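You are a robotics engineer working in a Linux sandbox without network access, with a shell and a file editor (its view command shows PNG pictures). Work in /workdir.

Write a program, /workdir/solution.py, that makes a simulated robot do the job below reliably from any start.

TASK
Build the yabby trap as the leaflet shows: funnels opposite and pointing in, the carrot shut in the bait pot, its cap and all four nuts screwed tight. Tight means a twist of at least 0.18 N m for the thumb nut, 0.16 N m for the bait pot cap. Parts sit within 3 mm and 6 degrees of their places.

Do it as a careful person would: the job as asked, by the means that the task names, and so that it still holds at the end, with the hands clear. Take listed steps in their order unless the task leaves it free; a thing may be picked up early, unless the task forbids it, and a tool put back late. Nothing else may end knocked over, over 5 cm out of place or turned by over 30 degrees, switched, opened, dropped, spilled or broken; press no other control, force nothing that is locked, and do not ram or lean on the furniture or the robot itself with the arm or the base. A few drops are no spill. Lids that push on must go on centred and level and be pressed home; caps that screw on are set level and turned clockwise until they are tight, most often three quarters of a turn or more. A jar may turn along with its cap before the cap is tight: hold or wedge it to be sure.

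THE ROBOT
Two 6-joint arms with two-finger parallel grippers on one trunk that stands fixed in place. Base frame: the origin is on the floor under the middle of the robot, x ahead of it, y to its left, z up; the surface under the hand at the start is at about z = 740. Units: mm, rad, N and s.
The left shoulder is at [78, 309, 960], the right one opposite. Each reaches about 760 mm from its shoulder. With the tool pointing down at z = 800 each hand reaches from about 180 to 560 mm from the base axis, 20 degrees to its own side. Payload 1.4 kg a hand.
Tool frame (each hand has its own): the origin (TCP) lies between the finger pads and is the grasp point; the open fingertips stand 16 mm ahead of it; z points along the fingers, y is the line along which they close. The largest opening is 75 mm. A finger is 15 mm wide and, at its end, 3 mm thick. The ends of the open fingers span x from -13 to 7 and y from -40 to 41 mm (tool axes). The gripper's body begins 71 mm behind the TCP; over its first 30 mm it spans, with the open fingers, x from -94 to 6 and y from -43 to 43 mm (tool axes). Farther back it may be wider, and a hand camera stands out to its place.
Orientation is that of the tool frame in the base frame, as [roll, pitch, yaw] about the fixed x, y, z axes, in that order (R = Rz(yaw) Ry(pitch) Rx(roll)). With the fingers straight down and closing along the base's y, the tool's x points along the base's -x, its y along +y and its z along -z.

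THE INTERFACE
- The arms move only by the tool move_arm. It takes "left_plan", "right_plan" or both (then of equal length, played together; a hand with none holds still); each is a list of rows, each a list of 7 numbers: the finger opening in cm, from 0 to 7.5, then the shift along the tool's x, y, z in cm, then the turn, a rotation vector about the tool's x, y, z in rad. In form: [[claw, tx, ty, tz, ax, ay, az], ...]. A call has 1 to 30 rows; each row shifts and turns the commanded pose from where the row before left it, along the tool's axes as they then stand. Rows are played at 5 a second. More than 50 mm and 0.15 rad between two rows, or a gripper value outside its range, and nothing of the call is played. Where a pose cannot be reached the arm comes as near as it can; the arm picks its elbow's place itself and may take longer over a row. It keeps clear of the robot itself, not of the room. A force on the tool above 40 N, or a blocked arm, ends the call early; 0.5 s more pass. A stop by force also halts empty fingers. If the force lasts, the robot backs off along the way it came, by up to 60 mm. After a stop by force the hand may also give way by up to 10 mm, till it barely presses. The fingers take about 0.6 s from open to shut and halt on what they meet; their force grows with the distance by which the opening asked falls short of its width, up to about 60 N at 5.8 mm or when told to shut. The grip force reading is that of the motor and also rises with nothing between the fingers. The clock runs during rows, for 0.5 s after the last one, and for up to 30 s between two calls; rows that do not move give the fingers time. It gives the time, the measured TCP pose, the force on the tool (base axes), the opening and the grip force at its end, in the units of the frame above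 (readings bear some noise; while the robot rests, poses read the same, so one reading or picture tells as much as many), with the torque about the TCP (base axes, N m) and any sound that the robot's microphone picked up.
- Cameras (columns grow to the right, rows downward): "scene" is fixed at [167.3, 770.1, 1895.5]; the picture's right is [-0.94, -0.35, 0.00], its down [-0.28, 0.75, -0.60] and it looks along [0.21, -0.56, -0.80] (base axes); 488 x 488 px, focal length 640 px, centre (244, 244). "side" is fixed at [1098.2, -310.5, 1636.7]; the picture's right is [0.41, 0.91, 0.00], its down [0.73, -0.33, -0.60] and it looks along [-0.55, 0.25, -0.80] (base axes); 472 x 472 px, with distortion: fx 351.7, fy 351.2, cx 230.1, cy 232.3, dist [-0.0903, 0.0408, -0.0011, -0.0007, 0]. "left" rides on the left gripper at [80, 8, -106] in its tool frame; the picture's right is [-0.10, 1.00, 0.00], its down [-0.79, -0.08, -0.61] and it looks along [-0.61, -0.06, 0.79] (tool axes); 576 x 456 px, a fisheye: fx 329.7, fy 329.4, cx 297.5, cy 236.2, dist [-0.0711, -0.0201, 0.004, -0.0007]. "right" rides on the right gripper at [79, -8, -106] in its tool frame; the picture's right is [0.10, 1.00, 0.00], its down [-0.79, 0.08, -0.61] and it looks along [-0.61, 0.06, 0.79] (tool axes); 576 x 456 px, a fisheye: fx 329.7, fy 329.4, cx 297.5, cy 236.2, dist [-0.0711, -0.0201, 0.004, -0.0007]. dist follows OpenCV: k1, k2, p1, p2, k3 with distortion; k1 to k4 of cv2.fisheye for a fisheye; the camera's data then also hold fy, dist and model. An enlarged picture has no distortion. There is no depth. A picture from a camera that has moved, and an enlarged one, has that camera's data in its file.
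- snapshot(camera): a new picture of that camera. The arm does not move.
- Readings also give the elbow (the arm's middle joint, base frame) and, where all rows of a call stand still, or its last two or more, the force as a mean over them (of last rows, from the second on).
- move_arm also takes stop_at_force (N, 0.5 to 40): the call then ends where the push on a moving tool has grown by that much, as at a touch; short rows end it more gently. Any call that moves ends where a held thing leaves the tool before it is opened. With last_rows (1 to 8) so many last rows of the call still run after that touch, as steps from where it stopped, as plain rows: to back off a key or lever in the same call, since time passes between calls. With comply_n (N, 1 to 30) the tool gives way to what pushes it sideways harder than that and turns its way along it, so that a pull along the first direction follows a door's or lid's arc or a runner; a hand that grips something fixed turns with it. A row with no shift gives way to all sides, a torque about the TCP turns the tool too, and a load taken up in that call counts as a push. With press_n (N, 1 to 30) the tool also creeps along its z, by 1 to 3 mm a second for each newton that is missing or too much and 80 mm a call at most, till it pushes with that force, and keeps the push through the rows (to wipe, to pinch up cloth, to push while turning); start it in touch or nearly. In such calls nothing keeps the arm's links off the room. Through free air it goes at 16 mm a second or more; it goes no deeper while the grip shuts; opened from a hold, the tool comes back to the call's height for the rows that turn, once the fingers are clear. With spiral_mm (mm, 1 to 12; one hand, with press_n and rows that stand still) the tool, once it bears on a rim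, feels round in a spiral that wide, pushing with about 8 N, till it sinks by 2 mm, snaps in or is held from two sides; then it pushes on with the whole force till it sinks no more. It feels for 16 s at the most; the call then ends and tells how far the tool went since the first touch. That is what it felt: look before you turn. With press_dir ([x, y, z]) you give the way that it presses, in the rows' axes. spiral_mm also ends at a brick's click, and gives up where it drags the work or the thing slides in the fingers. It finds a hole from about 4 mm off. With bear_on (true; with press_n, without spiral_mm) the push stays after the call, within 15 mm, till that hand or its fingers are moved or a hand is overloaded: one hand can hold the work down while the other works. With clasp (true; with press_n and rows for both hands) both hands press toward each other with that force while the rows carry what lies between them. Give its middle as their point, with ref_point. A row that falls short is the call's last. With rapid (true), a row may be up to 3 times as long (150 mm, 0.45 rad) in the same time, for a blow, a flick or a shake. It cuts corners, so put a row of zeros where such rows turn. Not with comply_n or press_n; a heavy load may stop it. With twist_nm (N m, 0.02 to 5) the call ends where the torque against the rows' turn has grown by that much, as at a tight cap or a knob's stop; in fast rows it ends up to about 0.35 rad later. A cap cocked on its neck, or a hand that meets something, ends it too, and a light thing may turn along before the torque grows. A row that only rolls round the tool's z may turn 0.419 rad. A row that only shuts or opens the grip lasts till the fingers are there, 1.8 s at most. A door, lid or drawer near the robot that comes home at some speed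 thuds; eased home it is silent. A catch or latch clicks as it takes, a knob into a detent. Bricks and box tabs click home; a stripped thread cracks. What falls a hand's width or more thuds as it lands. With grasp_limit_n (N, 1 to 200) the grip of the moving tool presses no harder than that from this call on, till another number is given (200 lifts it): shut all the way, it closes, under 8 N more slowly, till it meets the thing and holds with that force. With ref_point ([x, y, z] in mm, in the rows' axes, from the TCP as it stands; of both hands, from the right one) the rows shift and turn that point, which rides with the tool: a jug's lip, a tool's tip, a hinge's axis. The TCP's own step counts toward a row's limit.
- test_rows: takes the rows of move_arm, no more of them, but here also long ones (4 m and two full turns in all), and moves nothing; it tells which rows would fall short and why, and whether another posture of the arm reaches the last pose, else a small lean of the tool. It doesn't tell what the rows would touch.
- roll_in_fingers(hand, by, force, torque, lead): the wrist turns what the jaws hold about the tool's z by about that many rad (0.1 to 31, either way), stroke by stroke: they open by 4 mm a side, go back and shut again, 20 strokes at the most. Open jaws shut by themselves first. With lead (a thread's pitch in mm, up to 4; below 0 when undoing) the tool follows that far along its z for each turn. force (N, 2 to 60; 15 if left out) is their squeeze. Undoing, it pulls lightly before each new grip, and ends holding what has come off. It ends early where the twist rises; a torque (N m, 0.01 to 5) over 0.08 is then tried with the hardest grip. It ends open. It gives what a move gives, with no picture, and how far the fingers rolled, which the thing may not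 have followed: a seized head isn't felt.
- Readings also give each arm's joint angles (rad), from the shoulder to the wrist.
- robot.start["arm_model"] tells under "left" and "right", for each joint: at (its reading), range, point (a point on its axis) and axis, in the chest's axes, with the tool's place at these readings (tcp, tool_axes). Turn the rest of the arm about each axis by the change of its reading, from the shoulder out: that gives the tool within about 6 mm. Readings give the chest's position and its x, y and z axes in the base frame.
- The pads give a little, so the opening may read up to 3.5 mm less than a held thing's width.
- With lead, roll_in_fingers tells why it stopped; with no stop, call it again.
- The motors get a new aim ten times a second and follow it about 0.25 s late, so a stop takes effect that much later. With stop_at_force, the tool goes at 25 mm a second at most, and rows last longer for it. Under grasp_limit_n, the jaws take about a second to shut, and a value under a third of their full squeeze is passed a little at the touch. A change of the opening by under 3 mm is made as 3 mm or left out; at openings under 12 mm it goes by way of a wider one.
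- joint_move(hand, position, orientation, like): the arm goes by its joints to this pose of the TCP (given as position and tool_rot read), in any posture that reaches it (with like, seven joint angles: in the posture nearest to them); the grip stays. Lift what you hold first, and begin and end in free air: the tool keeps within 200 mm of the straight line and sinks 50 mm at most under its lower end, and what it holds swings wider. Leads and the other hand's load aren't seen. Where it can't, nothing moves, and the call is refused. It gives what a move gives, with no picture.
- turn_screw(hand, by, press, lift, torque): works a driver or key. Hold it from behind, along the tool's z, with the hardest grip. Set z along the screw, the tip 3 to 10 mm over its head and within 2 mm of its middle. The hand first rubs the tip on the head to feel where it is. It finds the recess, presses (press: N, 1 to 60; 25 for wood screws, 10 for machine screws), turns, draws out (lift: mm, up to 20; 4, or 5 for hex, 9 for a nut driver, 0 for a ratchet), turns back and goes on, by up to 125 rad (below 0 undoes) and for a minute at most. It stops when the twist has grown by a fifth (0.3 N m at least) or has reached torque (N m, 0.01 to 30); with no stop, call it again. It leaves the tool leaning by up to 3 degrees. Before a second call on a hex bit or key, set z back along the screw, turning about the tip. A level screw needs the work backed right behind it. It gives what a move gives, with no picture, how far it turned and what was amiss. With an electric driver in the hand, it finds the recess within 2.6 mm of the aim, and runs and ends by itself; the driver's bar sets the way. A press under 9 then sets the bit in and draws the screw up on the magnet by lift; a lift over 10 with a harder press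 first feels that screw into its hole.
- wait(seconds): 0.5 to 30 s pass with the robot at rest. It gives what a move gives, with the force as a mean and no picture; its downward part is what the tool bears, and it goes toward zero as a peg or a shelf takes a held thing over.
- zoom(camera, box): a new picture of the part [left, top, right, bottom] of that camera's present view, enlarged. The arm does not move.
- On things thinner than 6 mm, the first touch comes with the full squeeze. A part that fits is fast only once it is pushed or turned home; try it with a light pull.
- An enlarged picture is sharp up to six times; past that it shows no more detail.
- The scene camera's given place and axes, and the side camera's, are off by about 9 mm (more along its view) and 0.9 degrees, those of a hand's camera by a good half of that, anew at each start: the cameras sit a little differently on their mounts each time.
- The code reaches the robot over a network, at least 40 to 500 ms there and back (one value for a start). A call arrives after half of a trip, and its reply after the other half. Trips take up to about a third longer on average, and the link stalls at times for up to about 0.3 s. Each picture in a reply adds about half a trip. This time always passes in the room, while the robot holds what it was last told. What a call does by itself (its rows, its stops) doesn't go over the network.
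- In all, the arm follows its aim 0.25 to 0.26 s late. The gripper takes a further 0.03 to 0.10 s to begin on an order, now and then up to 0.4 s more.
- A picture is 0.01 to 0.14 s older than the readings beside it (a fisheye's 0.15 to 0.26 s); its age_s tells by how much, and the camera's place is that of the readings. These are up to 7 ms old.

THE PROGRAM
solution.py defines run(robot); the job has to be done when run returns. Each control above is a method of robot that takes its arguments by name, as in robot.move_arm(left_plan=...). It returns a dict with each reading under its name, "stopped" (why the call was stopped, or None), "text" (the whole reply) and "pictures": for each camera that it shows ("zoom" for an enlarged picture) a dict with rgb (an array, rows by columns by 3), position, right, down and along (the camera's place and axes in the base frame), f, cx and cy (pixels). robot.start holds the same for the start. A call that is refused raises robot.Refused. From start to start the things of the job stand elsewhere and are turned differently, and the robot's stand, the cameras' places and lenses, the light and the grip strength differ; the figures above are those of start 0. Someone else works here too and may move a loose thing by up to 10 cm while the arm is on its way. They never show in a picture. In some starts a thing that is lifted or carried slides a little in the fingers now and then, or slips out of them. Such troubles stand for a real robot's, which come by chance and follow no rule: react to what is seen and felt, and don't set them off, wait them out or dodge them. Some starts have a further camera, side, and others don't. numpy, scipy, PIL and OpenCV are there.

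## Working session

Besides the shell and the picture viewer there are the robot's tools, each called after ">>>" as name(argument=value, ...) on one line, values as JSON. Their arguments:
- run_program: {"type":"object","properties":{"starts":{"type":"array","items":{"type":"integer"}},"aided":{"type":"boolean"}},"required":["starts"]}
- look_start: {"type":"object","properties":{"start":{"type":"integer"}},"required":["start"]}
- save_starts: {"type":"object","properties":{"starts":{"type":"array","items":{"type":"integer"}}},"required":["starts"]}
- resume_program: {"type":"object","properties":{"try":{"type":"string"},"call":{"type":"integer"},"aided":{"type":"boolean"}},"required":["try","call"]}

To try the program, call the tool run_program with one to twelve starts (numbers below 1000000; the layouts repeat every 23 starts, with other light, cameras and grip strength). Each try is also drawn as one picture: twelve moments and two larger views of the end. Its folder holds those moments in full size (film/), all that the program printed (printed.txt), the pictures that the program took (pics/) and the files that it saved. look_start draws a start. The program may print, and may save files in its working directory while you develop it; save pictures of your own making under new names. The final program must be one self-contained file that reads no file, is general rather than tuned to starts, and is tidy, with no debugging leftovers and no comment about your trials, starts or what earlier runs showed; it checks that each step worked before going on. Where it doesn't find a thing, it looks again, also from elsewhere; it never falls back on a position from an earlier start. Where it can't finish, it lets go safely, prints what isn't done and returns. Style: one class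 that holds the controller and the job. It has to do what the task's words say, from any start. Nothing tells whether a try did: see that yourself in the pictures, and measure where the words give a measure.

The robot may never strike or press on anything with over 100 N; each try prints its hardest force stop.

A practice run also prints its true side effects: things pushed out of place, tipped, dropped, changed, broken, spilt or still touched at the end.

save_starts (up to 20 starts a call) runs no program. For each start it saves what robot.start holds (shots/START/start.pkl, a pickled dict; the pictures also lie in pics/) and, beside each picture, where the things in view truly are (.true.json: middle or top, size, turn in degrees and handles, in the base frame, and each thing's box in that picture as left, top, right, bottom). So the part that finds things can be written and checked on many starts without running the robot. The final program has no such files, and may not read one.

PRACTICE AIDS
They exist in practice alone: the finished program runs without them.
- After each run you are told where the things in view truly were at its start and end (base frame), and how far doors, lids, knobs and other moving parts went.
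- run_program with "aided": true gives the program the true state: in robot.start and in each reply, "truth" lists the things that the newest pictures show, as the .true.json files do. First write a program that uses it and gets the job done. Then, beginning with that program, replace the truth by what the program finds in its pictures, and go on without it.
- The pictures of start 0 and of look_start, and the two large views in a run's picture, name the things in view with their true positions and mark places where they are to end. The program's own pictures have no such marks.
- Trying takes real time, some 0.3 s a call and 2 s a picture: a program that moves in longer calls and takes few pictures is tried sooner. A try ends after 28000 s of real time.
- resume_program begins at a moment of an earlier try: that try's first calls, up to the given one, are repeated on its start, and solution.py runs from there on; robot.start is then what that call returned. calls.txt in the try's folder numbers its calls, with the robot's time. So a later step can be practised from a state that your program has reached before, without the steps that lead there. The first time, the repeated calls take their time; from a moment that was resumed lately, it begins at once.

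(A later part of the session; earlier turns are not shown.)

```bash
cd /workdir; cat src/c_core.py
```

```text
# ------------------------------------------------------------------ the controller

class Setback(Exception):
    """A step did not work."""


class Body:
    """A part, a camera or a piece of the robot: its pose from its parent and its states in the filter."""

    def __init__(self, kind, parent, local, index):
        self.kind, self.parent, self.local, self.index = kind, parent, local, index
        self.shape = SHAPES.get(kind)
        self.known = self.done = self.strayed = False
        self.seat = None


class TrapBuilder:
    """The controller of the two arms, what it believes about the room, and the job."""

    def __init__(self, robot):
        self.robot = robot
        self.reply = robot.start
        self.random = np.random.default_rng(1)
        self.covariance = np.zeros((0, 0))
        self.bodies, self.arms, self.cameras = [], {}, {}
        self.lenses = pictures = robot.start["pictures"]
        trunk = self.add("frame", None, shift(60, 0, 960), [0.02, 0.025, 1e-4, 2, 2, 2])
        for hand, side in SIDE.items():
            joints = self.read_joints(hand)
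            arm = SimpleNamespace(joints=joints, aim=joints.copy(), in_step=False, claw=75.0, gap=75.0, load=None,
                                  hold=None, way=np.zeros(6), sag=np.zeros(6), errors=JOINT_ERRORS.copy(),
                                  index=self.extend(JOINT_SPREADS.ravel()),
                                  mount=inverse(links(hand, joints)[6]) @ camera_pose(pictures[hand]))
            arm.root = self.add("frame", trunk, shift(0, 300 * side), [0.006, 0.006, 1e-4, 2.5, 2.5, 2])
            arm.tool = self.add("fingers", hand, np.eye(4), [0.002] * 3 + [1.0, 1.0, 1.5])
            self.arms[hand] = arm
            self.cameras[hand] = self.add("camera", arm.tool, arm.mount, [0.007] * 3 + [3.2, 3.2, 5.6])
        for name in set(pictures) - set(SIDE):
            self.cameras[name] = self.add("camera", None, camera_pose(pictures[name]), [0.012] * 3 + [7, 7, 14])
        self.parts = [self.add(kind, None, np.eye(4), np.ones(6)) for kind, count in KIT.items() for _ in range(count)]
        self.base, self.rack, self.leaflet = self.parts[:3]
        self.views, self.table_depth = [], None

    # -------------------------------------------------------------- what is believed

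    def extend(self, sigmas):
        """Adds states to the filter and gives their indices."""
        size = len(self.covariance)
        self.covariance = np.pad(self.covariance, (0, len(sigmas)))
        self.covariance[size:, size:] = np.diag(np.square(sigmas))
        return slice(size, size + len(sigmas))

    def add(self, kind, parent, local, sigmas):
        """A new body; its parent is another body, a hand's name or, for the room, None."""
        self.bodies.append(Body(kind, parent, local, self.extend(sigmas)))
        return self.bodies[-1]

    def rebase(self, body, parent, local, sigmas, about=np.eye(4)):
        """Believes a body anew; the sigmas hold in the axes given as a pose in the body."""
        body.parent, body.local = parent, local
        self.covariance[body.index, :] = self.covariance[:, body.index] = 0
        self.loosen(body, sigmas, about)

    def loosen(self, body, sigmas, about=np.eye(4)):
        root = adjoint(about) * sigmas
        self.covariance[body.index, body.index] += root @ root.T

    def error_terms(self, hand, joints, way):
        """What each row of JOINT_ERRORS is multiplied by (last two axes)."""
        torque = own_weight(hand, links(hand, joints))
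        return np.stack(np.broadcast_arrays(1.0, 1.0, torque, way, np.tanh(torque / 0.05)), -2)

    def joint_errors(self, hand, joints, way):
        """True minus read joint angles."""
        return (self.error_terms(hand, joints, way) * self.arms[hand].errors).sum(-2)

    def true_joints(self, hand):
        arm = self.arms[hand]
        return arm.joints + self.joint_errors(hand, arm.joints, arm.way)

    def stand(self, hand):
        """Takes poses from an arm's own reckoning into the room."""
        return self.pose(self.arms[hand].root) @ shift(-60, -300 * SIDE[hand], -960)

    def pose(self, body):
        if body is None:
            return np.eye(4)
        if isinstance(body, str):
            return self.stand(body) @ links(body, self.true_joints(body))[6]
        return self.pose(body.parent) @ body.local

    def tool(self, hand):
        return self.pose(self.arms[hand].tool)

    def rates(self, body):
        """The twist of a body (room's axes) for a change of each state."""
        if body is None:
            return np.zeros((6, len(self.covariance)))
        if isinstance(body, str):
            arm = self.arms[body]
            rates = self.rates(arm.root)
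            twists = adjoint(self.stand(body)) @ joint_twists(body, links(body, self.true_joints(body)))
            rates[:, arm.index] = np.hstack([twists * term for term in self.error_terms(body, arm.joints, arm.way)])
            return rates
        rates = self.rates(body.parent)
        rates[:, body.index] += adjoint(self.pose(body))
        return rates

    def relation(self, observer, body):
        """A body's pose from an observer, and its twist (own axes) for a change of each state."""
        pose = self.pose(body)
        return inverse(self.pose(observer)) @ pose, adjoint(inverse(pose)) @ (self.rates(body) - self.rates(observer))

    def correct(self, change):
        for arm in self.arms.values():
            arm.errors = arm.errors + change[arm.index].reshape(-1, 6)
        for body in self.bodies:
            body.local = body.local @ motion(change[body.index])

    def learn(self, observer, body, seen, information):
        """An iterated Kalman update by a measured pose of a body from an observer."""
        floor = np.diag([0.0015 ** 2] * 3 + [0.12 ** 2] * 3)
        information = np.linalg.solve(np.eye(6) + information @ floor, information)
        total = np.zeros(len(self.covariance))
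        for _ in range(3):
            pose, rates = self.relation(observer, body)
            shared = self.covariance @ rates.T
            gain = shared @ np.linalg.solve(np.eye(6) + information @ rates @ shared, information)
            change = gain @ (twist(inverse(pose) @ seen) + rates @ total) - total
            self.correct(change)
            total += change
        self.covariance -= gain @ shared.T
        self.covariance = (self.covariance + self.covariance.T) / 2

    def solids(self, leave_out=()):
        """The solids of the robot's trunk and of all parts whose places are known; those done belong to the base."""
        solids = list(TRUNK)
        for part in self.parts:
            if part.known and not part.done and part not in leave_out:
                pose = self.pose(part)
                solids += [(pose @ solid, half) for solid, half in part.shape.solids]
        return solids

    def balls(self, hand, joints, tool_balls):
        return carry_balls(self.stand(hand), arm_balls(hand, joints, tool_balls))

    # -------------------------------------------------------------- seeing

    def picture(self, camera, box=None):
        if box is None:
            picture = self.robot.snapshot(camera=camera)["pictures"][camera]
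        else:
            picture = self.robot.zoom(camera=camera, box=[float(edge) for edge in box])["pictures"]["zoom"]
        if camera in SIDE:
            self.note_joints(camera, solve(camera, camera_pose(picture) @ inverse(self.arms[camera].mount))[0])
        return dict(picture, camera=camera)

    def close_up(self, camera, points, border=10.0):
        """A picture that is enlarged to points in the room, with a border in mm."""
        lens = self.lenses[camera]
        points = carry(inverse(self.pose(self.cameras[camera])), points)
        size = np.array(lens["rgb"].shape[1::-1])
        pixels = project(lens, points).clip(0, size)
        scale = lens["f"] / length(points).min()
        side = max(np.ptp(pixels, axis=0).max() + 2 * border * scale, size[0] * scale / 5, size[0] / 6)
        if side > 0.8 * size.min():
            return self.picture(camera)
        corner = ((pixels.min(0) + pixels.max(0) - side) / 2).clip(0, size - side)
        return self.picture(camera, np.r_[corner, corner + side])

    def scenery(self, camera, body, eye):
        """What may hide a body from a camera at a pose, in that camera's axes."""
        to_camera = inverse(eye)
        if body.kind == "fingers":
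            return OPEN_VIEW
        balls = []
        for hand, arm in self.arms.items():
            in_tool = hand_balls(hand, arm.gap)
            if hand == camera:
                balls.append(carry_balls(inverse(self.cameras[hand].local), in_tool[:-len(CAMERA)]) + [0, 0, 0, 0.5])
            else:
                in_room = self.balls(hand, self.true_joints(hand), carry_balls(arm.tool.local, in_tool))
                balls.append(carry_balls(to_camera, in_room) + [0, 0, 0, 2])
        return SimpleNamespace(solids=[(to_camera @ pose, half) for pose, half in self.solids([body])],
                               balls=np.vstack(balls))

    def insight(self, hand, tool, body):
        """How much a picture that a hand takes at a pose would tell about a body."""
        eye = tool @ self.cameras[hand].local
        pose = inverse(eye) @ self.pose(body)
        edges = edge_points(self.lenses[hand], body.shape, pose, self.scenery(hand, body, eye), 12.0)
        _, normals, rates, _ = edge_pixels(self.lenses[hand], pose, edges)
        across = np.einsum("ni,nij->nj", normals, rates) * [0.01, 0.01, 0.01, 1, 1, 1]
        return np.linalg.slogdet(np.eye(6) + across.T @ across)[1]

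    def match(self, picture, body):
        """Fits a body to a picture, near where it is believed to be."""
        camera = self.cameras[picture["camera"]]
        expected, rates = self.relation(camera, body)
        spread = rates @ self.covariance @ rates.T + np.diag([1e-4 ** 2] * 3 + [0.02 ** 2] * 3)
        return fit_edges(picture, body.shape, expected, spread, self.scenery(picture["camera"], body, self.pose(camera)))

    def measure(self, picture, body, least=0.45):
        """Fits a body to a picture and, where it matches, learns from that."""
        fit = self.match(picture, body)
        if fit is None or fit.match < least or fit.surprise > 6:
            return False
        self.learn(self.cameras[picture["camera"]], body, fit.seen, fit.information)
        return True

    def track(self, picture, body, sigmas, about=np.eye(4)):
        """Measures a body that may have shifted by some sigmas or, if that fits clearly better, by much more."""
        before, best = self.covariance, (0.45, None, self.covariance)
        for factor, handicap in ((1, 0.0), (4, 1.0), (12, 1.6)):
            self.covariance = before.copy()
            self.loosen(body, np.multiply(sigmas, factor), about)
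            fit = self.match(picture, body)
            if fit is not None and fit.surprise < 6 and fit.match - handicap / fit.points ** 0.5 > best[0]:
                best = fit.match - handicap / fit.points ** 0.5, fit, self.covariance
            if best[0] > 0.72:
                break
        _, fit, self.covariance = best
        if fit is not None:
            self.learn(self.cameras[picture["camera"]], body, fit.seen, fit.information)
        return fit is not None

    def outline(self, body):
        return carry(self.pose(body), body.shape.edges[:, :2].reshape(-1, 3))

    # -------------------------------------------------------------- moving

    def read_joints(self, hand):
        roll, pitch, yaw = self.reply[hand + "_tool_rot"]
        read = shift(*self.reply[hand + "_position"]) @ spin(2, yaw) @ spin(1, pitch) @ spin(0, roll)
        return solve(hand, read)[0]

    def note_joints(self, hand, joints):
        """Takes a new reading; the farther the joints have turned, the less is known of their play."""
        arm = self.arms[hand]
        travel = np.maximum(np.abs(joints - arm.joints) - 0.001, 0)
        arm.way = np.clip(arm.way + np.sign(joints - arm.joints) * travel / 0.002, -1, 1)
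        kept = np.exp(-travel.sum() / 2 - np.minimum(travel, 0.01) * 20)
        play = np.arange(arm.index.start + 6, arm.index.start + 12)
        arm.errors[1] *= kept
        self.covariance[play, :] *= kept[:, None]
        self.covariance[:, play] *= kept
        self.covariance[play, play] += (1 - kept ** 2) * PLAY ** 2
        arm.joints = joints

    def call(self, control, **arguments):
        self.reply = getattr(self.robot, control)(**arguments)
        for hand, arm in self.arms.items():
            self.note_joints(hand, self.read_joints(hand))
            arm.gap = self.reply[hand + "_finger_gap"]
        return self.reply["stopped"]

    def check_load(self, hand, stopped):
        arm = self.arms[hand]
        if arm.load is not None and (arm.gap < 0.4 * arm.hold.width or "left the tool" in (stopped or "")):
            part, arm.load = arm.load, None
            raise self.lose(part, "slipped out of the fingers")

    def lose(self, part, how):
        """Forgets where a part is, save as a hint for the search; gives the setback to raise."""
        if part.parent is self.rack or self.holder(part):
            self.loosen(part, RACKED)
        else:
            self.rebase(part, None, on_table(*self.pose(part)[:2, 3]), np.ones(6))
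            part.known, part.strayed, part.seat = False, True, None
        return Setback(f"the {part.kind} {how}")

    def play(self, hand, aims, **options):
        """Commands a series of joint angles, one a row; gives the reason if it was stopped."""
        arm = self.arms[hand]
        aims = np.clip(aims, LOWEST - [0, 0, 0.1, 0, 0, 0], HIGHEST)
        fine = [arm.aim]
        for aim in aims:
            step = twist(inverse(links(hand, fine[-1])[6]) @ links(hand, aim)[6])
            count = int(max(length(step[:3]) / 0.13, length(step[3:]) / 44) / (3 if options.get("rapid") else 1)) + 1
            fine += list(np.linspace(fine[-1], aim, count + 1)[1:])
        poses = links(hand, fine)[6]
        steps = [twist(step) for step in inverse(poses[:-1]) @ poses[1:]]
        rows = [[float(value) for value in (arm.claw / 10, *step[3:] / 10, *step[:3])] for step in steps]
        for first in range(0, len(rows), 30):
            stopped = self.call("move_arm", **{hand + "_plan": rows[first:first + 30]}, **options)
            arm.aim = fine[min(first + 30, len(rows))]
            arm.in_step &= "out of reach" not in self.reply["text"]
            if stopped:
                arm.aim, arm.in_step = arm.joints.copy(), False
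            self.check_load(hand, stopped)
            if stopped:
                return stopped
        return None

    def get_in_step(self, hand):
        """In free air, gives the arm its aim as a whole pose, so that both sides agree on it again."""
        arm = self.arms[hand]
        if not arm.in_step:
            aim = links(hand, arm.aim)[6]
            angles = [math.atan2(aim[2, 1], aim[2, 2]), -math.asin(aim[2, 0]), heading(aim)]
            try:
                arm.in_step = not self.call("joint_move", hand=hand, position=aim[:3, 3].tolist(), orientation=angles)
            except self.robot.Refused:
                arm.in_step = False

    def giving(self, hand, joints, force, point):
        """How far the joints give way when a point of the tool presses with a force."""
        frames = links(hand, joints)
        rates = point_rates(joint_twists(hand, frames), carry(frames[6], [point])[..., 0, :])
        return (np.asarray(force, float)[..., None] * rates).sum(-2) / STIFFNESS

    def holding(self, hand, joints):
        """How far the aim has to lie ahead of joints that stand still with their load."""
        arm = self.arms[hand]
        if arm.load is None:
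            return arm.sag
        centre = carry(arm.load.local, [arm.load.shape.balls[:, :3].mean(0)])[0]
        return arm.sag + self.giving(hand, joints, (0, 0, arm.load.shape.weight), centre)

    def follow(self, hand, path, rest=1, free=True, push=0.0, **options):
        """Follows true joint angles, commanding ahead by the joints' friction, the load and a push."""
        arm, path = self.arms[hand], np.array(path)
        ways, way, turned = [], np.zeros(6), self.true_joints(hand)
        for joints in path:
            moving = np.abs(joints - turned) > 0.002
            way, turned = np.where(moving, np.sign(joints - turned), way), np.where(moving, joints, turned)
            ways.append(way)
        ways = np.array(ways)
        path = path - self.joint_errors(hand, path, np.where(ways == 0, arm.way, ways))
        aims = path + ways * FRICTION_LAG + self.holding(hand, path) + push
        last_turn = np.array([np.r_[0, np.flatnonzero(column != column[-1])][-1] for column in ways.T])
        far = np.abs(path[-1] - np.vstack([arm.joints, path[1:]])[last_turn, range(6)]) > 0.02
        stopped = self.play(hand, np.vstack([aims] + [aims[-1]] * rest), **options)
        if not stopped:
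            arm.way = np.where(far, way, arm.way)
            if free:
                arm.sag = arm.sag + 0.3 * far * np.clip(path[-1] - arm.joints, -0.03, 0.03)
        return stopped

    def reach(self, hand, tool):
        """True joint angles for tool pose(s), and their distance from the limits."""
        return solve(hand, inverse(self.stand(hand)) @ tool @ inverse(self.arms[hand].tool.local))

    def slide(self, hand, goal, step=12.0, **options):
        """Moves the tool on a straight line, and slowly at its end."""
        start = self.tool(hand)
        way = twist(inverse(start) @ goal)
        steps = int(1.5 * max(length(way[3:]), length(way[:3]) * 200) / step) + 1
        return self.follow(hand, self.reach(hand, between(start, goal, steps, 1.7))[0], **options)

    def grip(self, hand, claw, rows=2, **options):
        self.arms[hand].claw = claw
        return self.play(hand, [self.arms[hand].aim] * rows, **options)

    def room_check(self, hand, leave_out=(), gap=None, grasping=False):
        """A function that gives the room round the arm and its load for joint angles.

        For grasping, only the arm counts; the other will be out of the way, and the table may come near.
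        """
        arm, other = self.arms[hand], OTHER[hand]
        gap = arm.gap if gap is None else gap
        load = np.zeros((0, 4))
        if arm.load is not None and not grasping:
            load = carry_balls(arm.load.local, arm.load.shape.balls)
        fine = carry_balls(arm.tool.local, np.vstack([hand_balls(hand, gap), load]))
        rough = np.vstack([rough_hand_balls(hand, gap), load[::4]])
        solids = self.solids([*leave_out, arm.load]) + [LAYER] * bool(self.missing())
        neighbour = self.balls(other, self.true_joints(other), rough_hand_balls(other, self.arms[other].gap))

        def room(joints):
            own = self.balls(hand, joints, fine)
            height = (own[..., 2] - own[..., 3]).min(-1) - TABLE
            if grasping:
                return np.minimum(room_between(solids, own), 8 * (height - 1.5))
            return np.min([room_between(solids, own), height, room_to_balls(neighbour, self.balls(hand, joints, rough))], 0)
        return room

    def route(self, hand, goal):
        """Corners of a free way in joint space (a lazily checked road map), or None."""
        room, ends = self.room_check(hand), np.array([self.true_joints(hand), goal])
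        at_ends = room(ends)

        def free(start, end, wanted):
            points = np.linspace(start, end, int(length((end - start) * LEVERS) / 16) + 3)
            needed = (at_ends - 1 + 0.12 * length((points[:, None] - ends) * LEVERS)).min(1)
            return (room(points) >= np.minimum(needed, wanted)).all()

        def tighten(corners):
            for part, k in itertools.product((0.5, 0.5, 0.3), range(1, len(corners) - 1)):
                nearer = corners[k] + part * ((corners[k - 1] + corners[k + 1]) / 2 - corners[k])
                if free(corners[k - 1], nearer, 28) and free(nearer, corners[k + 1], 28):
                    corners[k] = nearer
            return corners

        for wanted in (28, 20, 12):
            if free(*ends, wanted):
                return ends
            nodes = ends[0] + (ends[1] - ends[0]) * self.random.uniform(-0.2, 1.2, (90, 1)).clip(0, 1)
            lifted = shift(z=self.random.uniform(30, 190, 60)) @ links(hand, nodes[:60])[6]
            nodes[:60] = solve(hand, lifted)[0]
            scatter = self.random.normal([0, -0.2, 0, 0, 0, 0], [0.2, 0.25, 0.3, 0.35, 0.25, 0.3], (90, 6))
            nodes = (nodes + scatter * np.linspace(0, 1.1, 90)[:, None] ** 2).clip(LOWEST + 0.1, HIGHEST - 0.05)
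            nodes = np.vstack([ends, nodes[room(nodes) > wanted]])
            cost, checked = length((nodes[:, None] - nodes) * LEVERS) ** 1.2 + 100, set()
            for _ in range(200):
                before, way = dijkstra(cost, indices=1, return_predecessors=True)[1], [0]
                while way[-1] > 1 or len(way) == 1:
                    way.append(before[way[-1]])
                if way[-1] < 0:
                    break
                for edge in set(zip(way, way[1:])) - checked:
                    if not free(*nodes[list(edge)], wanted):
                        cost[edge] = cost[edge[::-1]] = 0
                        break
                    checked.add(edge)
                else:
                    return tighten(nodes[way])
        return None

    def travel(self, hand, goal):
        """Moves the tool to a pose by a free way; tells whether there is one."""
        self.get_in_step(hand)
        joints, margin = self.reach(hand, goal)
        corners = self.route(hand, joints) if margin > 0 else None
        if corners is None:
            return False
        path = []
        for start, end in zip(corners, corners[1:]):
            tools = links(hand, np.linspace(start, end, 8))[6]
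            way = np.sum([length(twist(step).reshape(2, 3)) for step in inverse(tools[:-1]) @ tools[1:]], 0)
            parts = np.linspace(0, 1, int(max(way[0] / 0.1, way[1] / 30)) + 4)[1:]
            path += list(start + (end - start) * (parts - 0.11 * np.sin(2 * PI * parts))[:, None])
        if self.follow(hand, path) or length((self.tool(hand) - goal)[:3, 3]) > 35:
            self.arms[hand].aim, self.arms[hand].in_step = self.arms[hand].joints.copy(), False
            raise Setback(f"the {hand} arm was stopped on its way")
        return True

    def viewpoints(self, hand, target, distances):
        """Free tool poses, drawn at random, from which a hand's camera has a point in the clear part of its picture."""
        lows, highs = np.transpose([distances, (0.1, 1.35), (-2.6, 2.6), (-0.7, 0.7), (-0.4, 0.4), (0.15, 0.5)])
        distance, slope, bearing, roll, aside, ahead = self.random.uniform(lows, highs, (12000, 6)).T
        eyes = shift(*target) @ spin(2, bearing) @ spin(1, slope) @ shift(-distance) @ spin(0, roll) @ spin(2, aside)
        tools = eyes @ spin(1, ahead - PI / 2) @ DOWN @ shift(*-self.arms[hand].mount[:3, 3])
        joints, margin = self.reach(hand, tools)
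        good = np.flatnonzero((margin > 0.1) & (np.abs(joints[:, 4] - PI / 2) < 0.8) & (out_from(hand, tools) < 480))[:400]
        good = good[self.room_check(hand, gap=75)(joints[good]) > 20]
        return tools[good], joints[good]
```

```bash
cd /workdir; cat src/d_find.py
```

```text
    # -------------------------------------------------------------- finding the parts

    def missing(self, kind=None):
        return [part for part in self.parts if not part.known and kind in (None, part.kind)
                and part is not self.leaflet]

    def suppose(self, camera, part, x, y, yaw, tilt=0.0):
        """Believes a part to rest on the table or in the base, on the line of sight on which a camera has its mark."""
        sign, eye = MARKS[part.kind], self.pose(self.cameras[camera])[:3, 3]
        posture, sigmas = tilted(part.kind, tilt), np.add(sign.sigmas, [0, 0, 0.26 * bool(tilt), 0, 0, 0])
        if self.base.known and np.abs(carry(inverse(self.pose(self.base)), [(x, y, TABLE)])).max() < 127:
            posture, sigmas = shift(z=7) @ posture, sigmas + [0.08, 0.08, 0, 0, 0, 3]
        sight, point = np.array([x, y, TABLE + sign.height]) - eye, carry(posture, [(0, 0, sign.height)])[0]
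        x, y, _ = eye + sight * (TABLE + point[2] - eye[2]) / sight[2]
        self.rebase(part, None, on_table(x, y, yaw) @ shift(-point[0]) @ posture, sigmas, inverse(posture))
        pose = self.relation(self.cameras[camera], part)[0]
        across = np.linalg.svd([inverse(pose)[:3, 3] - [0, 0, sign.height]])[2][1:] @ adjoint(shift(z=-sign.height))[3:]
        self.learn(self.cameras[camera], part, pose, across.T @ across / sign.doubt ** 2)

    def is_new(self, picture, part, place):
        """Whether a part at a place would be in plain view, and not be one of those known."""
        camera, mark_point = picture["camera"], carry(place, [(0, 0, MARKS[part.kind].height)])
        eye = self.pose(self.cameras[camera])
        points = carry(inverse(eye), np.vstack([mark_point, carry(place, part.shape.edges[:, 0])]))
        scenery = self.scenery(camera, part, eye)
        shown = in_picture(picture, points) & ~hidden(points, scenery.solids, scenery.balls)
        return (shown[0] and shown.mean() > 0.6 and min(out_from(hand, place) for hand in SIDE) < 830 - 80 * (part.kind != "rim")
                and room_between(self.solids(), np.c_[mark_point, 0]) > (0 if part.strayed and part.kind in ROUND else 18))

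    def confirm(self, camera, part, x, y, yaw):
        """Tests a guess in an enlarged picture; a part that fits is known from then on."""
        hint, trials = part.local, []
        self.suppose(camera, part, x, y, yaw)
        picture = self.close_up(camera, self.outline(part), 3 * MARKS[part.kind].doubt + 8)
        postures = [(yaw + turn, 0.0) for turn in MARKS[part.kind].yaws]
        if part.strayed and part.kind in ROUND:
            postures += [(turn, PI / 2) for turn in ALL_ROUND[::2]]
        for posture in postures:
            self.suppose(camera, part, x, y, *posture)
            fit = self.match(picture, part)
            if fit is not None:
                trials.append((fit.match - 0.006 * fit.surprise ** 2 - 0.03 * posture[1], posture, fit))
        merit, posture, fit = max(trials, default=(0, 0, None), key=lambda trial: trial[:2])
        if merit < MARKS[part.kind].least:
            part.local = hint
            return False
        self.suppose(camera, part, x, y, *posture)
        self.learn(self.cameras[camera], part, fit.seen, fit.information)
        part.known = True
        return True

    def fill_rack(self):
        """Believes the walls to stand in the rack, the mesh walls first and the funnels facing away from them."""
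        for wall, slot in zip([part for part in self.parts if "wall" in part.kind], RACK_SLOTS):
            self.rebase(wall, self.rack, slot, RACKED)
            wall.known = True

    def orient_rack(self):
        """Turns the rack round if the pictures of the survey show the funnels on its other side."""
        rings = RACK_SLOTS[2:] @ shift(0, 10, WALL_HEIGHT / 2) @ spin(0, PI / 2)
        funnels, shown = carry(rings, np.c_[circle(29), np.zeros(24)]), np.zeros(2)
        for (picture, eye), way in itertools.product(self.views, (0, 1)):
            points = carry(inverse(eye) @ self.pose(self.rack) @ spin(2, way * PI), funnels)
            shown[way] += likeness(sample(picture, picture["rgb"], points), "orange")[in_picture(picture, points)].sum()
        if shown[1] > shown[0]:
            self.rebase(self.rack, None, self.pose(self.rack) @ spin(2, PI), [1e-4, 1e-4, 0.01, 3, 3, 0.05])
            self.fill_rack()

    def find_leaflet(self):
        """Seeks the leaflet, which has to be kept clear of, behind the rack in the pictures of the survey."""
        leaflet, guess, best = self.leaflet, self.pose(self.rack) @ shift(265, -155), 0.62
        spread = np.diag(np.square([0.005, 0.005, 0.15, 70, 70, 5]))
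        for picture, eye in self.views:
            if in_picture(picture, carry(inverse(eye) @ guess, leaflet.shape.edges[:, 0])).mean() > 0.7:
                fit = fit_edges(picture, leaflet.shape, inverse(eye) @ guess, spread, OPEN_VIEW)
                if fit is not None and fit.match > best:
                    leaflet.local, leaflet.known, best = eye @ fit.pose, True, fit.match

    def look(self, camera):
        """Takes a picture, gets the camera's bearings from the base, and tries what may be a missing part."""
        picture = self.picture(camera)
        if self.base.known:
            self.measure(picture, self.base, 0.55)
        for kind in MARKS:
            eye, rates = self.relation(None, self.cameras[camera])
            sure = np.trace(rates[:3] @ self.covariance @ rates[:3].T) < 0.016 ** 2
            if not self.missing(kind) or not (sure or kind == "base"):
                continue
            failures, strayed = 0, self.missing(kind)[0].strayed
            alike = [(self.pose(part) @ part.shape.solids[0][0], part.shape.solids[0][1]) for part in self.parts
                     if part.known and part.kind in (*ROUND, "base") and kind in ROUND]
            for guess in guesses(picture, eye, kind, alike, 0.65 if strayed else 0.35):
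                if self.missing(kind) and failures < 4 and self.is_new(picture, self.missing(kind)[0], on_table(*guess)):
                    failures += not self.confirm(camera, self.missing(kind)[0], *guess)
            if kind == "rack" and self.rack.known:
                self.fill_rack()
        if sure and self.table_depth is None:
            self.views.append((dict(picture, features={}), eye))

    def look_out(self, hand, bearing, pitch):
        """Looks over the table from high up, at a bearing from the shoulder that counts outward."""
        side = SIDE[hand]
        pose = shift(60, 300 * side) @ spin(2, bearing * side) @ shift(130 + 280 * pitch, 0, 990 + 200 * pitch)
        if self.arms[hand].load is None:
            self.arms[hand].claw = 75.0
            if self.travel(hand, pose @ spin(1, -pitch) @ DOWN):
                self.look(hand)

    def look_from_outside(self):
        for camera in sorted(set(self.cameras) - set(SIDE)):
            self.look(camera)

    def search(self, kind=None):
        """Looks, from one place after another, until no part (of a kind) is missing."""
        for camera in sorted(self.cameras, key=lambda camera: camera in SIDE):
            if self.missing(kind):
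                self.look(camera)
        for round_ in range(16):
            if not self.missing(kind):
                return
            hint = self.missing(kind)[0].local
            hands = sorted((hand for hand in SIDE if self.arms[hand].load is None), key=lambda hand: out_from(hand, hint))
            if round_ % 4 == 3 or not hands:
                self.look_from_outside()
            elif round_ % 4 < 2 and hint[2, 3]:
                hand = hands[0] if round_ < 8 else hands[-1]
                tools = self.viewpoints(hand, hint[:3, 3], (270, 420))[0]
                self.arms[hand].claw = 75.0
                if any(self.travel(hand, tool) for tool in tools[:4]):
                    self.look(hand)
            else:
                for hand in hands:
                    self.look_out(hand, self.random.uniform(-0.8, 1.2), self.random.uniform(0.2, 0.6))
        if self.missing(kind):
            raise Setback(f"the {self.missing(kind)[0].kind} is nowhere to be seen")

    def recheck(self):
        """Finds the loose parts again that the fixed cameras show to have gone, and rights those that have toppled."""
        pictures = [self.picture(camera) for camera in sorted(set(self.cameras) - set(SIDE))]
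        for part in self.parts:
            if part.known and part.parent is None and part.kind in HOLDS:
                fits = [(self.match(picture, part), picture["camera"]) for picture in pictures]
                fits = [(fit.match, camera) for fit, camera in fits if fit is not None]
                if fits and max(fits)[0] < 0.5 and not any(self.see(camera, part) for _, camera in fits):
                    print(f"Setback: {self.lose(part, 'has been moved')}.")
        self.search()
        for part in self.parts * 2:
            if part.kind in TOPPLING and part.parent is None and self.pose(part)[2, 2] < 0.7:
                self.turn_over(part)

    def calibrate(self, hand):
        """Looks at the base from postures that differ widely, to learn the errors of an arm."""
        joints = self.viewpoints(hand, carry(self.pose(self.base), [(0, 0, 40)])[0], (250, 450))[1]
        visited = [self.true_joints(hand)]
        for _ in range(2 if len(joints) else 0):
            visited.append(joints[np.argmax(length(joints[:, None] - visited).min(1))])
            if self.travel(hand, self.stand(hand) @ links(hand, visited[-1])[6] @ self.arms[hand].tool.local):
                self.look(hand)

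    def survey(self):
        """Finds the parts and the table's edge, and calibrates the arms and cameras on the way."""
        for hand, arm in self.arms.items():
            self.measure(dict(self.lenses[hand], camera=hand), arm.tool)
            self.look_out(hand, 0.0, 0.4)
            self.look_out(hand, 0.7, 0.4)
        self.look_from_outside()
        self.search("base")
        for hand in SIDE:
            self.look_out(hand, -0.7, 0.25)
            self.calibrate(hand)
            self.look_out(hand, 0.3, 0.3)
        self.search()
        self.orient_rack()
        self.find_leaflet()
        things = np.vstack([self.outline(part) for part in self.parts if part is not self.leaflet])
        self.table_depth, self.views = table_depth(self.views, things), []
```

```bash
cd /workdir; cat src/e_handle.py
```

```text
    # -------------------------------------------------------------- taking and leaving parts

    def rest(self, hand):
        return self.travel(hand, shift(255, 390 * SIDE[hand], 1010) @ spin(1, -0.15) @ DOWN)

    def make_way(self, hand, tools):
        """Sends the other arm to rest if it stands near the hand's coming poses."""
        other = OTHER[hand]
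        coming = self.balls(hand, self.reach(hand, np.array(tools))[0], rough_hand_balls(hand, 75))
        standing = self.balls(other, self.true_joints(other), rough_hand_balls(other, 75))
        if self.arms[other].load is None and room_to_balls(standing, coming).min() < 50:
            self.rest(other)

    def go(self, hand, goal, *then):
        """Travels to a pose, with the other arm out of the way."""
        self.make_way(hand, [goal, *then])
        if not (self.travel(hand, goal) or self.rest(OTHER[hand]) and self.travel(hand, goal)):
            raise Setback(f"the {hand} arm found no way")

    def ease(self, hand, tools):
        """How comfortable the worst of a series of tool poses (first axis) is; negative if out of reach."""
        return np.minimum(self.reach(hand, tools)[1].min(0), 0.45)

    @staticmethod
    def stages(hold, tool):
        """The tool's poses for taking a part: near it, nearer, on it and lifted."""
        return np.array([tool @ shift(z=-BACK_OFF), tool @ shift(z=-BACK_OFF / 2), tool, shift(z=hold.lift) @ tool])

    def choose_grasp(self, part, hold, goals, rise, costs=0.0, hands=SIDE):
        """The best hand, grasp and goal for taking a part to one of some goals, or None."""
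        taking = self.stages(hold, self.pose(part) @ hold.grasps)
        placing = np.array([goals, shift(z=rise) @ goals])[:, :, None] @ hold.grasps
        choices = []
        for hand in hands:
            (at_part, part_ease), (at_goal, goal_ease) = self.reach(hand, taking), self.reach(hand, placing)
            part_ease, goal_ease = part_ease.min(0).clip(0, 0.45), goal_ease.min(0).clip(0, 0.45)
            cost = (hold.costs + np.reshape(costs, (-1, 1)) + 0.05 / (part_ease + 0.03) + 0.1 / (goal_ease + 0.03)
                    + 0.1 * np.abs(at_part[2, :, 5]) + 0.1 * np.abs(at_goal[0, :, :, 5]))
            good = (part_ease > 0.02) & (goal_ease > 0.06) & (cost.argsort(0).argsort(0) < 4)
            room, found = self.room_check(hand, [part], hold.opening, grasping=True), 0
            for goal, grasp in np.argwhere(good)[np.argsort(cost[good])]:
                rooms = room(np.vstack([at_part[:, grasp], at_goal[:, goal, grasp]]))
                if rooms.min() > 1:
                    choices.append(SimpleNamespace(hand=hand, hold=hold, grasp=hold.grasps[grasp], goal=goals[goal],
                                                   cost=cost[goal, grasp] + 3 / rooms[:4].min() + 3 / rooms[4:].min()))
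                    found += 1
                if found == 24:
                    break
        return min(choices, default=None, key=lambda choice: choice.cost)

    def settle(self, hand, goal, within=1.2, tries=2):
        """Slides to a pose until the pads stand there."""
        for _ in range(tries):
            self.slide(hand, goal)
            if length(carry(self.tool(hand), PAD) - carry(goal, PAD))[0] < within:
                break

    def see(self, hand, part):
        """Measures a part in a close picture of it."""
        return self.track(self.close_up(hand, self.outline(part)), part, STRAY)

    def view(self, hand, bodies, target, distances, keep_clear=()):
        """Takes a hand's camera to where it learns most about bodies, clear of some poses of the other hand."""
        other = OTHER[hand]
        tools, joints = self.viewpoints(hand, target, distances)
        for tool in keep_clear:
            coming = self.balls(other, self.reach(other, tool)[0], rough_hand_balls(other, 40))
            good = room_to_balls(coming, self.balls(hand, joints, rough_hand_balls(hand, 75))) > 25
            tools, joints = tools[good], joints[good]
        few = self.random.permutation(len(tools))[:45]
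        merit = [sum(self.insight(hand, tools[k], body) for body in bodies)
                 - length((joints[k] - self.true_joints(hand)) * LEVERS) / 400 for k in few]
        self.arms[hand].claw = 75.0
        return any(self.travel(hand, tools[k]) for k in few[np.argsort(merit)[::-1][:4]])

    def take(self, part, choice):
        """Closes a hand on a part, after a look from near it and another from between the fingers."""
        hand, hold, grasp = choice.hand, choice.hold, choice.grasp
        arm = self.arms[hand]
        arm.claw, arm.hold = hold.opening, hold
        self.go(hand, *self.stages(hold, self.pose(part) @ grasp))
        for _ in range(3):
            if not self.see(hand, part):
                raise self.lose(part, "is not where it was")
            off = twist(inverse(self.tool(hand)) @ self.pose(part) @ grasp)
            if length(off[3:] / [3, 2, 3]) < 1:
                break
            self.settle(hand, self.pose(part) @ grasp, 2)
        self.grip(hand, 0.0, grasp_limit_n=hold.squeeze)
        if abs(arm.gap - hold.width) > min(4, 0.6 * hold.width):
            raise self.lose(part, "was missed by the fingers")
        off = twist(inverse(self.tool(hand)) @ self.pose(part) @ grasp) * [0, 1, 0, 1, 0, 1]
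        local = motion(off) @ inverse(grasp)
        self.rebase(part, arm.tool, local, [0.012, 0.025, 0.012, 1.2, 0.5, 1.2], inverse(local) @ shift(*PAD[0]))
        arm.load = part

    def pick(self, part, choice):
        self.take(part, choice)
        self.slide(choice.hand, shift(z=choice.hold.lift) @ self.tool(choice.hand))

    def holder(self, part):
        return next((hand for hand, arm in self.arms.items() if arm.load is part), None)

    def holding_at(self, hand, pose):
        """The tool's pose that puts its load at a pose."""
        return pose @ inverse(self.arms[hand].load.local)

    def release(self, hand):
        """Stops pressing, opens the fingers and backs off."""
        arm = self.arms[hand]
        self.slide(hand, self.tool(hand), free=False, rest=0)
        arm.load = None
        self.grip(hand, arm.hold.opening, grasp_limit_n=200)
        arm.claw = min(arm.claw, arm.gap + 1)
        self.slide(hand, self.tool(hand) @ shift(z=-BACK_OFF), step=18, rest=0)

    def leave_on_table(self, hand, doubt):
        """Lets go of a load that touches the table, and measures it where it comes to rest."""
        part = self.arms[hand].load
        pose, turn = self.pose(part), 1e-4 if part.kind in ROUND else doubt / 100
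        posture, yaw = np.eye(4), heading(pose)
        if pose[2, 2] < 0.5:
            posture, yaw, turn = tilted(part.kind, PI / 2), math.atan2(pose[1, 2], pose[0, 2]), 0.1
        place = on_table(*(pose @ inverse(posture))[:2, 3], yaw)
        self.rebase(part, None, place @ posture, [1e-4, 1e-4, turn, doubt, doubt, 0.05], inverse(posture))
        self.release(hand)
        if not self.see(hand, part):
            raise self.lose(part, "is not where it was left")

    def put_down(self, hand, spot):
        """Sets the load gently on a spot of the table."""
        part = self.arms[hand].load
        self.go(hand, self.holding_at(hand, shift(z=self.arms[hand].hold.lift) @ spot), self.holding_at(hand, spot))
        self.track(self.picture(hand), part, SLIDE, inverse(part.local) @ shift(*PAD[0]))
        self.slide(hand, self.holding_at(hand, shift(z=4) @ spot), step=8)
        path = self.reach(hand, self.holding_at(hand, shift(z=[2, 0]) @ spot))[0]
        self.follow(hand, path, free=False, push=self.giving(hand, path, (0, 0, -1 - part.shape.weight), PAD[0]))
        self.leave_on_table(hand, 3)

    def free_spots(self, part, keep_clear):
        """Good spots for a part on the table, off the poses that the base or the rim will pass, and their costs."""
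        pose, balls = self.pose(part), part.shape.balls[::len(part.shape.balls) // 120 + 1]
        spots = on_table(*np.mgrid[0:700:20, -660:661:20].reshape(2, -1), heading(pose))
        spots = spots[self.table_depth[cell_of(carry(spots, balls[:, :3]))].min(1) > (0 if part.kind == "rim" else 45)]
        out = np.min([out_from(hand, spots) for hand in SIDE], 0)
        balls = carry_balls(spots, balls)
        room = room_between(self.solids([part]) + [(way @ SQUARE[0], SQUARE[1]) for way in keep_clear], balls, 90.0)
        costs = (length(spots[:, :2, 3] - pose[:2, 3]) / 300 + np.maximum(np.abs(out - 310) - 70, 0) / 80
                 + ((90 - room) / 45) ** 2)
        best = [k for k in np.argsort(costs) if room[k] > (20 if part.kind == "rim" else 40)][:60:3]
        return spots[best], costs[best]

    def put_away(self, hand):
        """Sets the load down on a free spot that suits the way it is held."""
        spots, costs = self.free_spots(self.arms[hand].load, self.pose(self.base)[None])
        spots = spots[:, None] @ spin(2, ALL_ROUND)
        joints, margin = self.reach(hand, self.holding_at(hand, spots))
        room = self.room_check(hand, grasping=True)(joints)
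        costs = costs[:, None] + 0.3 / margin.clip(0.001, 0.45) + 20 / room.clip(0.1, 30)
        self.put_down(hand, spots[np.unravel_index(costs.argmin(), costs.shape)])

    def set_aside(self, part, keep_clear):
        """Moves a part to a free spot within easy reach; tells whether there is a way to do so."""
        spots, costs = self.free_spots(part, keep_clear)
        yaws = np.arange(-2, 3) * (0.15 if part.kind == "rim" else 0.4)
        goals = (spots[:, None] @ spin(2, yaws)).reshape(-1, 4, 4)
        hold = HOLDS[part.kind]
        choice = self.choose_grasp(part, hold, goals, hold.lift, np.repeat(costs, len(yaws))) if len(goals) else None
        if choice is not None:
            self.pick(part, choice)
            self.put_down(choice.hand, choice.goal)
        return choice is not None

    def turn_over(self, part):
        """Sets a lying part upright or, as the hand cannot tilt farther, one that is upside down on its edge."""
        pose, hold = self.pose(part), RIGHTING[part.kind]
        upside_down = pose[2, 2] < -0.7
        tilts = PI / 2 + np.array([0, 0.1, 0.2]) if upside_down else np.array(TOPPLING[part.kind][2])
        spots, costs = (found[:8] for found in self.free_spots(part, self.pose(self.base)[None]))
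        goals = (spots[:, None, None] @ spin(2, ALL_ROUND[::2, None]) @ [tilted(part.kind, tilt) for tilt in tilts])
        costs = np.broadcast_to(costs[:, None, None] + 3 * (tilts - tilts[0]), goals.shape[:3])
        choices = []
        for turn in ALL_ROUND[::2] if upside_down else [0.0]:
            part.local = pose @ spin(2, turn)
            choices.append((self.choose_grasp(part, hold, goals.reshape(-1, 4, 4), hold.lift, costs.ravel()), turn))
        choice, turn = min(choices, key=lambda pair: pair[0].cost if pair[0] else np.inf)
        part.local = pose @ spin(2, turn)
        if choice is None:
            raise Setback(f"the {part.kind} has toppled where it cannot be righted")
        self.pick(part, choice)
        self.put_down(choice.hand, choice.goal)

    def plan_haul(self, part, goals, costs):
        """The best way for the base or the rim to one of some goals, and the parts that have to go first."""
        others = [other for other in self.parts if other.known and other is not part and other.parent is not self.base]
        balls = [carry_balls(self.pose(other), other.shape.balls[other.shape.balls[:, 2] < 25]) for other in others]
        start, best = self.pose(part), (np.inf, None, None)
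        for k, bend in itertools.product(np.argsort(costs), (0.0, 0.25, 0.45)):
            if costs[k] > best[0]:
                break
            way = goals[k][:2, 3] - start[:2, 3]
            corner = shift(*way * [bend, -bend]) @ between(start, goals[k], 2)[0]
            poses = np.vstack([[start], between(start, corner, 10), between(corner, goals[k], 10)])
            cost, blockers = costs[k] + bend, []
            for other, filling in zip(others, balls):
                room = room_between([SQUARE], carry_balls(inverse(poses), filling), 60.0)
                touched = room.min() < min(12, room[0] - 2) or room[-1] < 12
                if other.kind in HOLDS and other.parent is None and other is not self.base:
                    blocks = touched or other.kind != "rim" and room[-1] < 55
                    blockers += [other] * bool(blocks)
                    cost += blocks * (3 if other.kind == "rim" else 0.5)
                else:
                    cost += np.inf if touched else 3 / max(room[4:].min(), 3)
            if cost < best[0]:
                best = cost, poses, blockers
        if best[1] is None:
            raise Setback(f"there is no way to draw the {part.kind} nearer")
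        return best[1:]

    def haul(self, part, hold, goals, costs):
        """Clears a way and draws the base or the rim over the table to one of some goals."""
        for _ in self.parts:
            self.recheck()
            poses, blockers = self.plan_haul(part, goals, costs)
            if not any(self.set_aside(blocker, poses) for blocker in blockers):
                break
        choice = self.choose_grasp(part, hold, poses[-1:], 0)
        if blockers or choice is None:
            raise Setback(f"the {part.kind} cannot be drawn nearer")
        hand, friction = choice.hand, 2.0
        self.make_way(hand, poses @ choice.grasp)
        self.take(part, choice)
        for count, place in enumerate([*poses[2::2], poses[-1], poses[-1]]):
            if count in (3, 6, 8):
                self.track(self.picture(hand), part, (0.002, 0.002, 0.02, 0.7, 0.7, 0.3))
            goal = self.holding_at(hand, place)
            goal[2, 3] = self.tool(hand)[2, 3] + np.clip(goal[2, 3] - self.tool(hand)[2, 3], -3, 3)
            way = (goal - self.tool(hand))[:3, 3] * [1, 1, 0]
            if length(way) > 5:
                path = self.reach(hand, between(self.tool(hand), goal, 4))[0]
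                way /= length(way)
                if self.follow(hand, path, rest=0, free=False, push=self.giving(hand, path, friction * way, PAD[0])):
                    break
                friction = np.clip(friction + 0.12 * (goal - self.tool(hand))[:3, 3] @ way, 0, 14)
        self.leave_on_table(hand, 8)

    def choose_hand_over(self, part, goals, rise):
        """How to pick a wall so that the other hand, which gets it turned round, can take it to one of some goals."""
        give, take, choices = HOLDS["give wall"], HOLDS["take wall"], []
        for giver, way in itertools.product(SIDE, (0, 1)):
            at_part = self.ease(giver, self.stages(give, self.pose(part) @ give.grasps[way]))
            at_goal = self.ease(OTHER[giver], np.array([goals, shift(z=rise) @ goals]) @ take.grasps[1 - way])
            choices.append(SimpleNamespace(hand=giver, hold=give, grasp=give.grasps[way], goal=goals[at_goal.argmax()],
                                           cost=-min(at_part, at_goal.max())))
        return min((choice for choice in choices if choice.cost < -0.03), default=None, key=lambda choice: choice.cost)

    def hand_over(self, giver):
        """Passes a wall from hand to hand over the trap."""
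        part, take, taker = self.arms[giver].load, HOLDS["take wall"], OTHER[giver]
        station = shift(200, 30 * SIDE[giver], TABLE + ROD_TOP + 25) @ spin(2, -1.31 * SIDE[giver])
        self.go(giver, station @ HOLDS["give wall"].grasps[0])
        if self.view(taker, [part], self.outline(part).mean(0), (200, 300)):
            self.track(self.picture(taker), part, SLIDE, inverse(part.local) @ shift(*PAD[0]))
        far_end = int(inverse(part.local)[0, 3] < 0)
        self.take(part, SimpleNamespace(hand=taker, hold=take, grasp=take.grasps[far_end]))
        self.release(giver)
```

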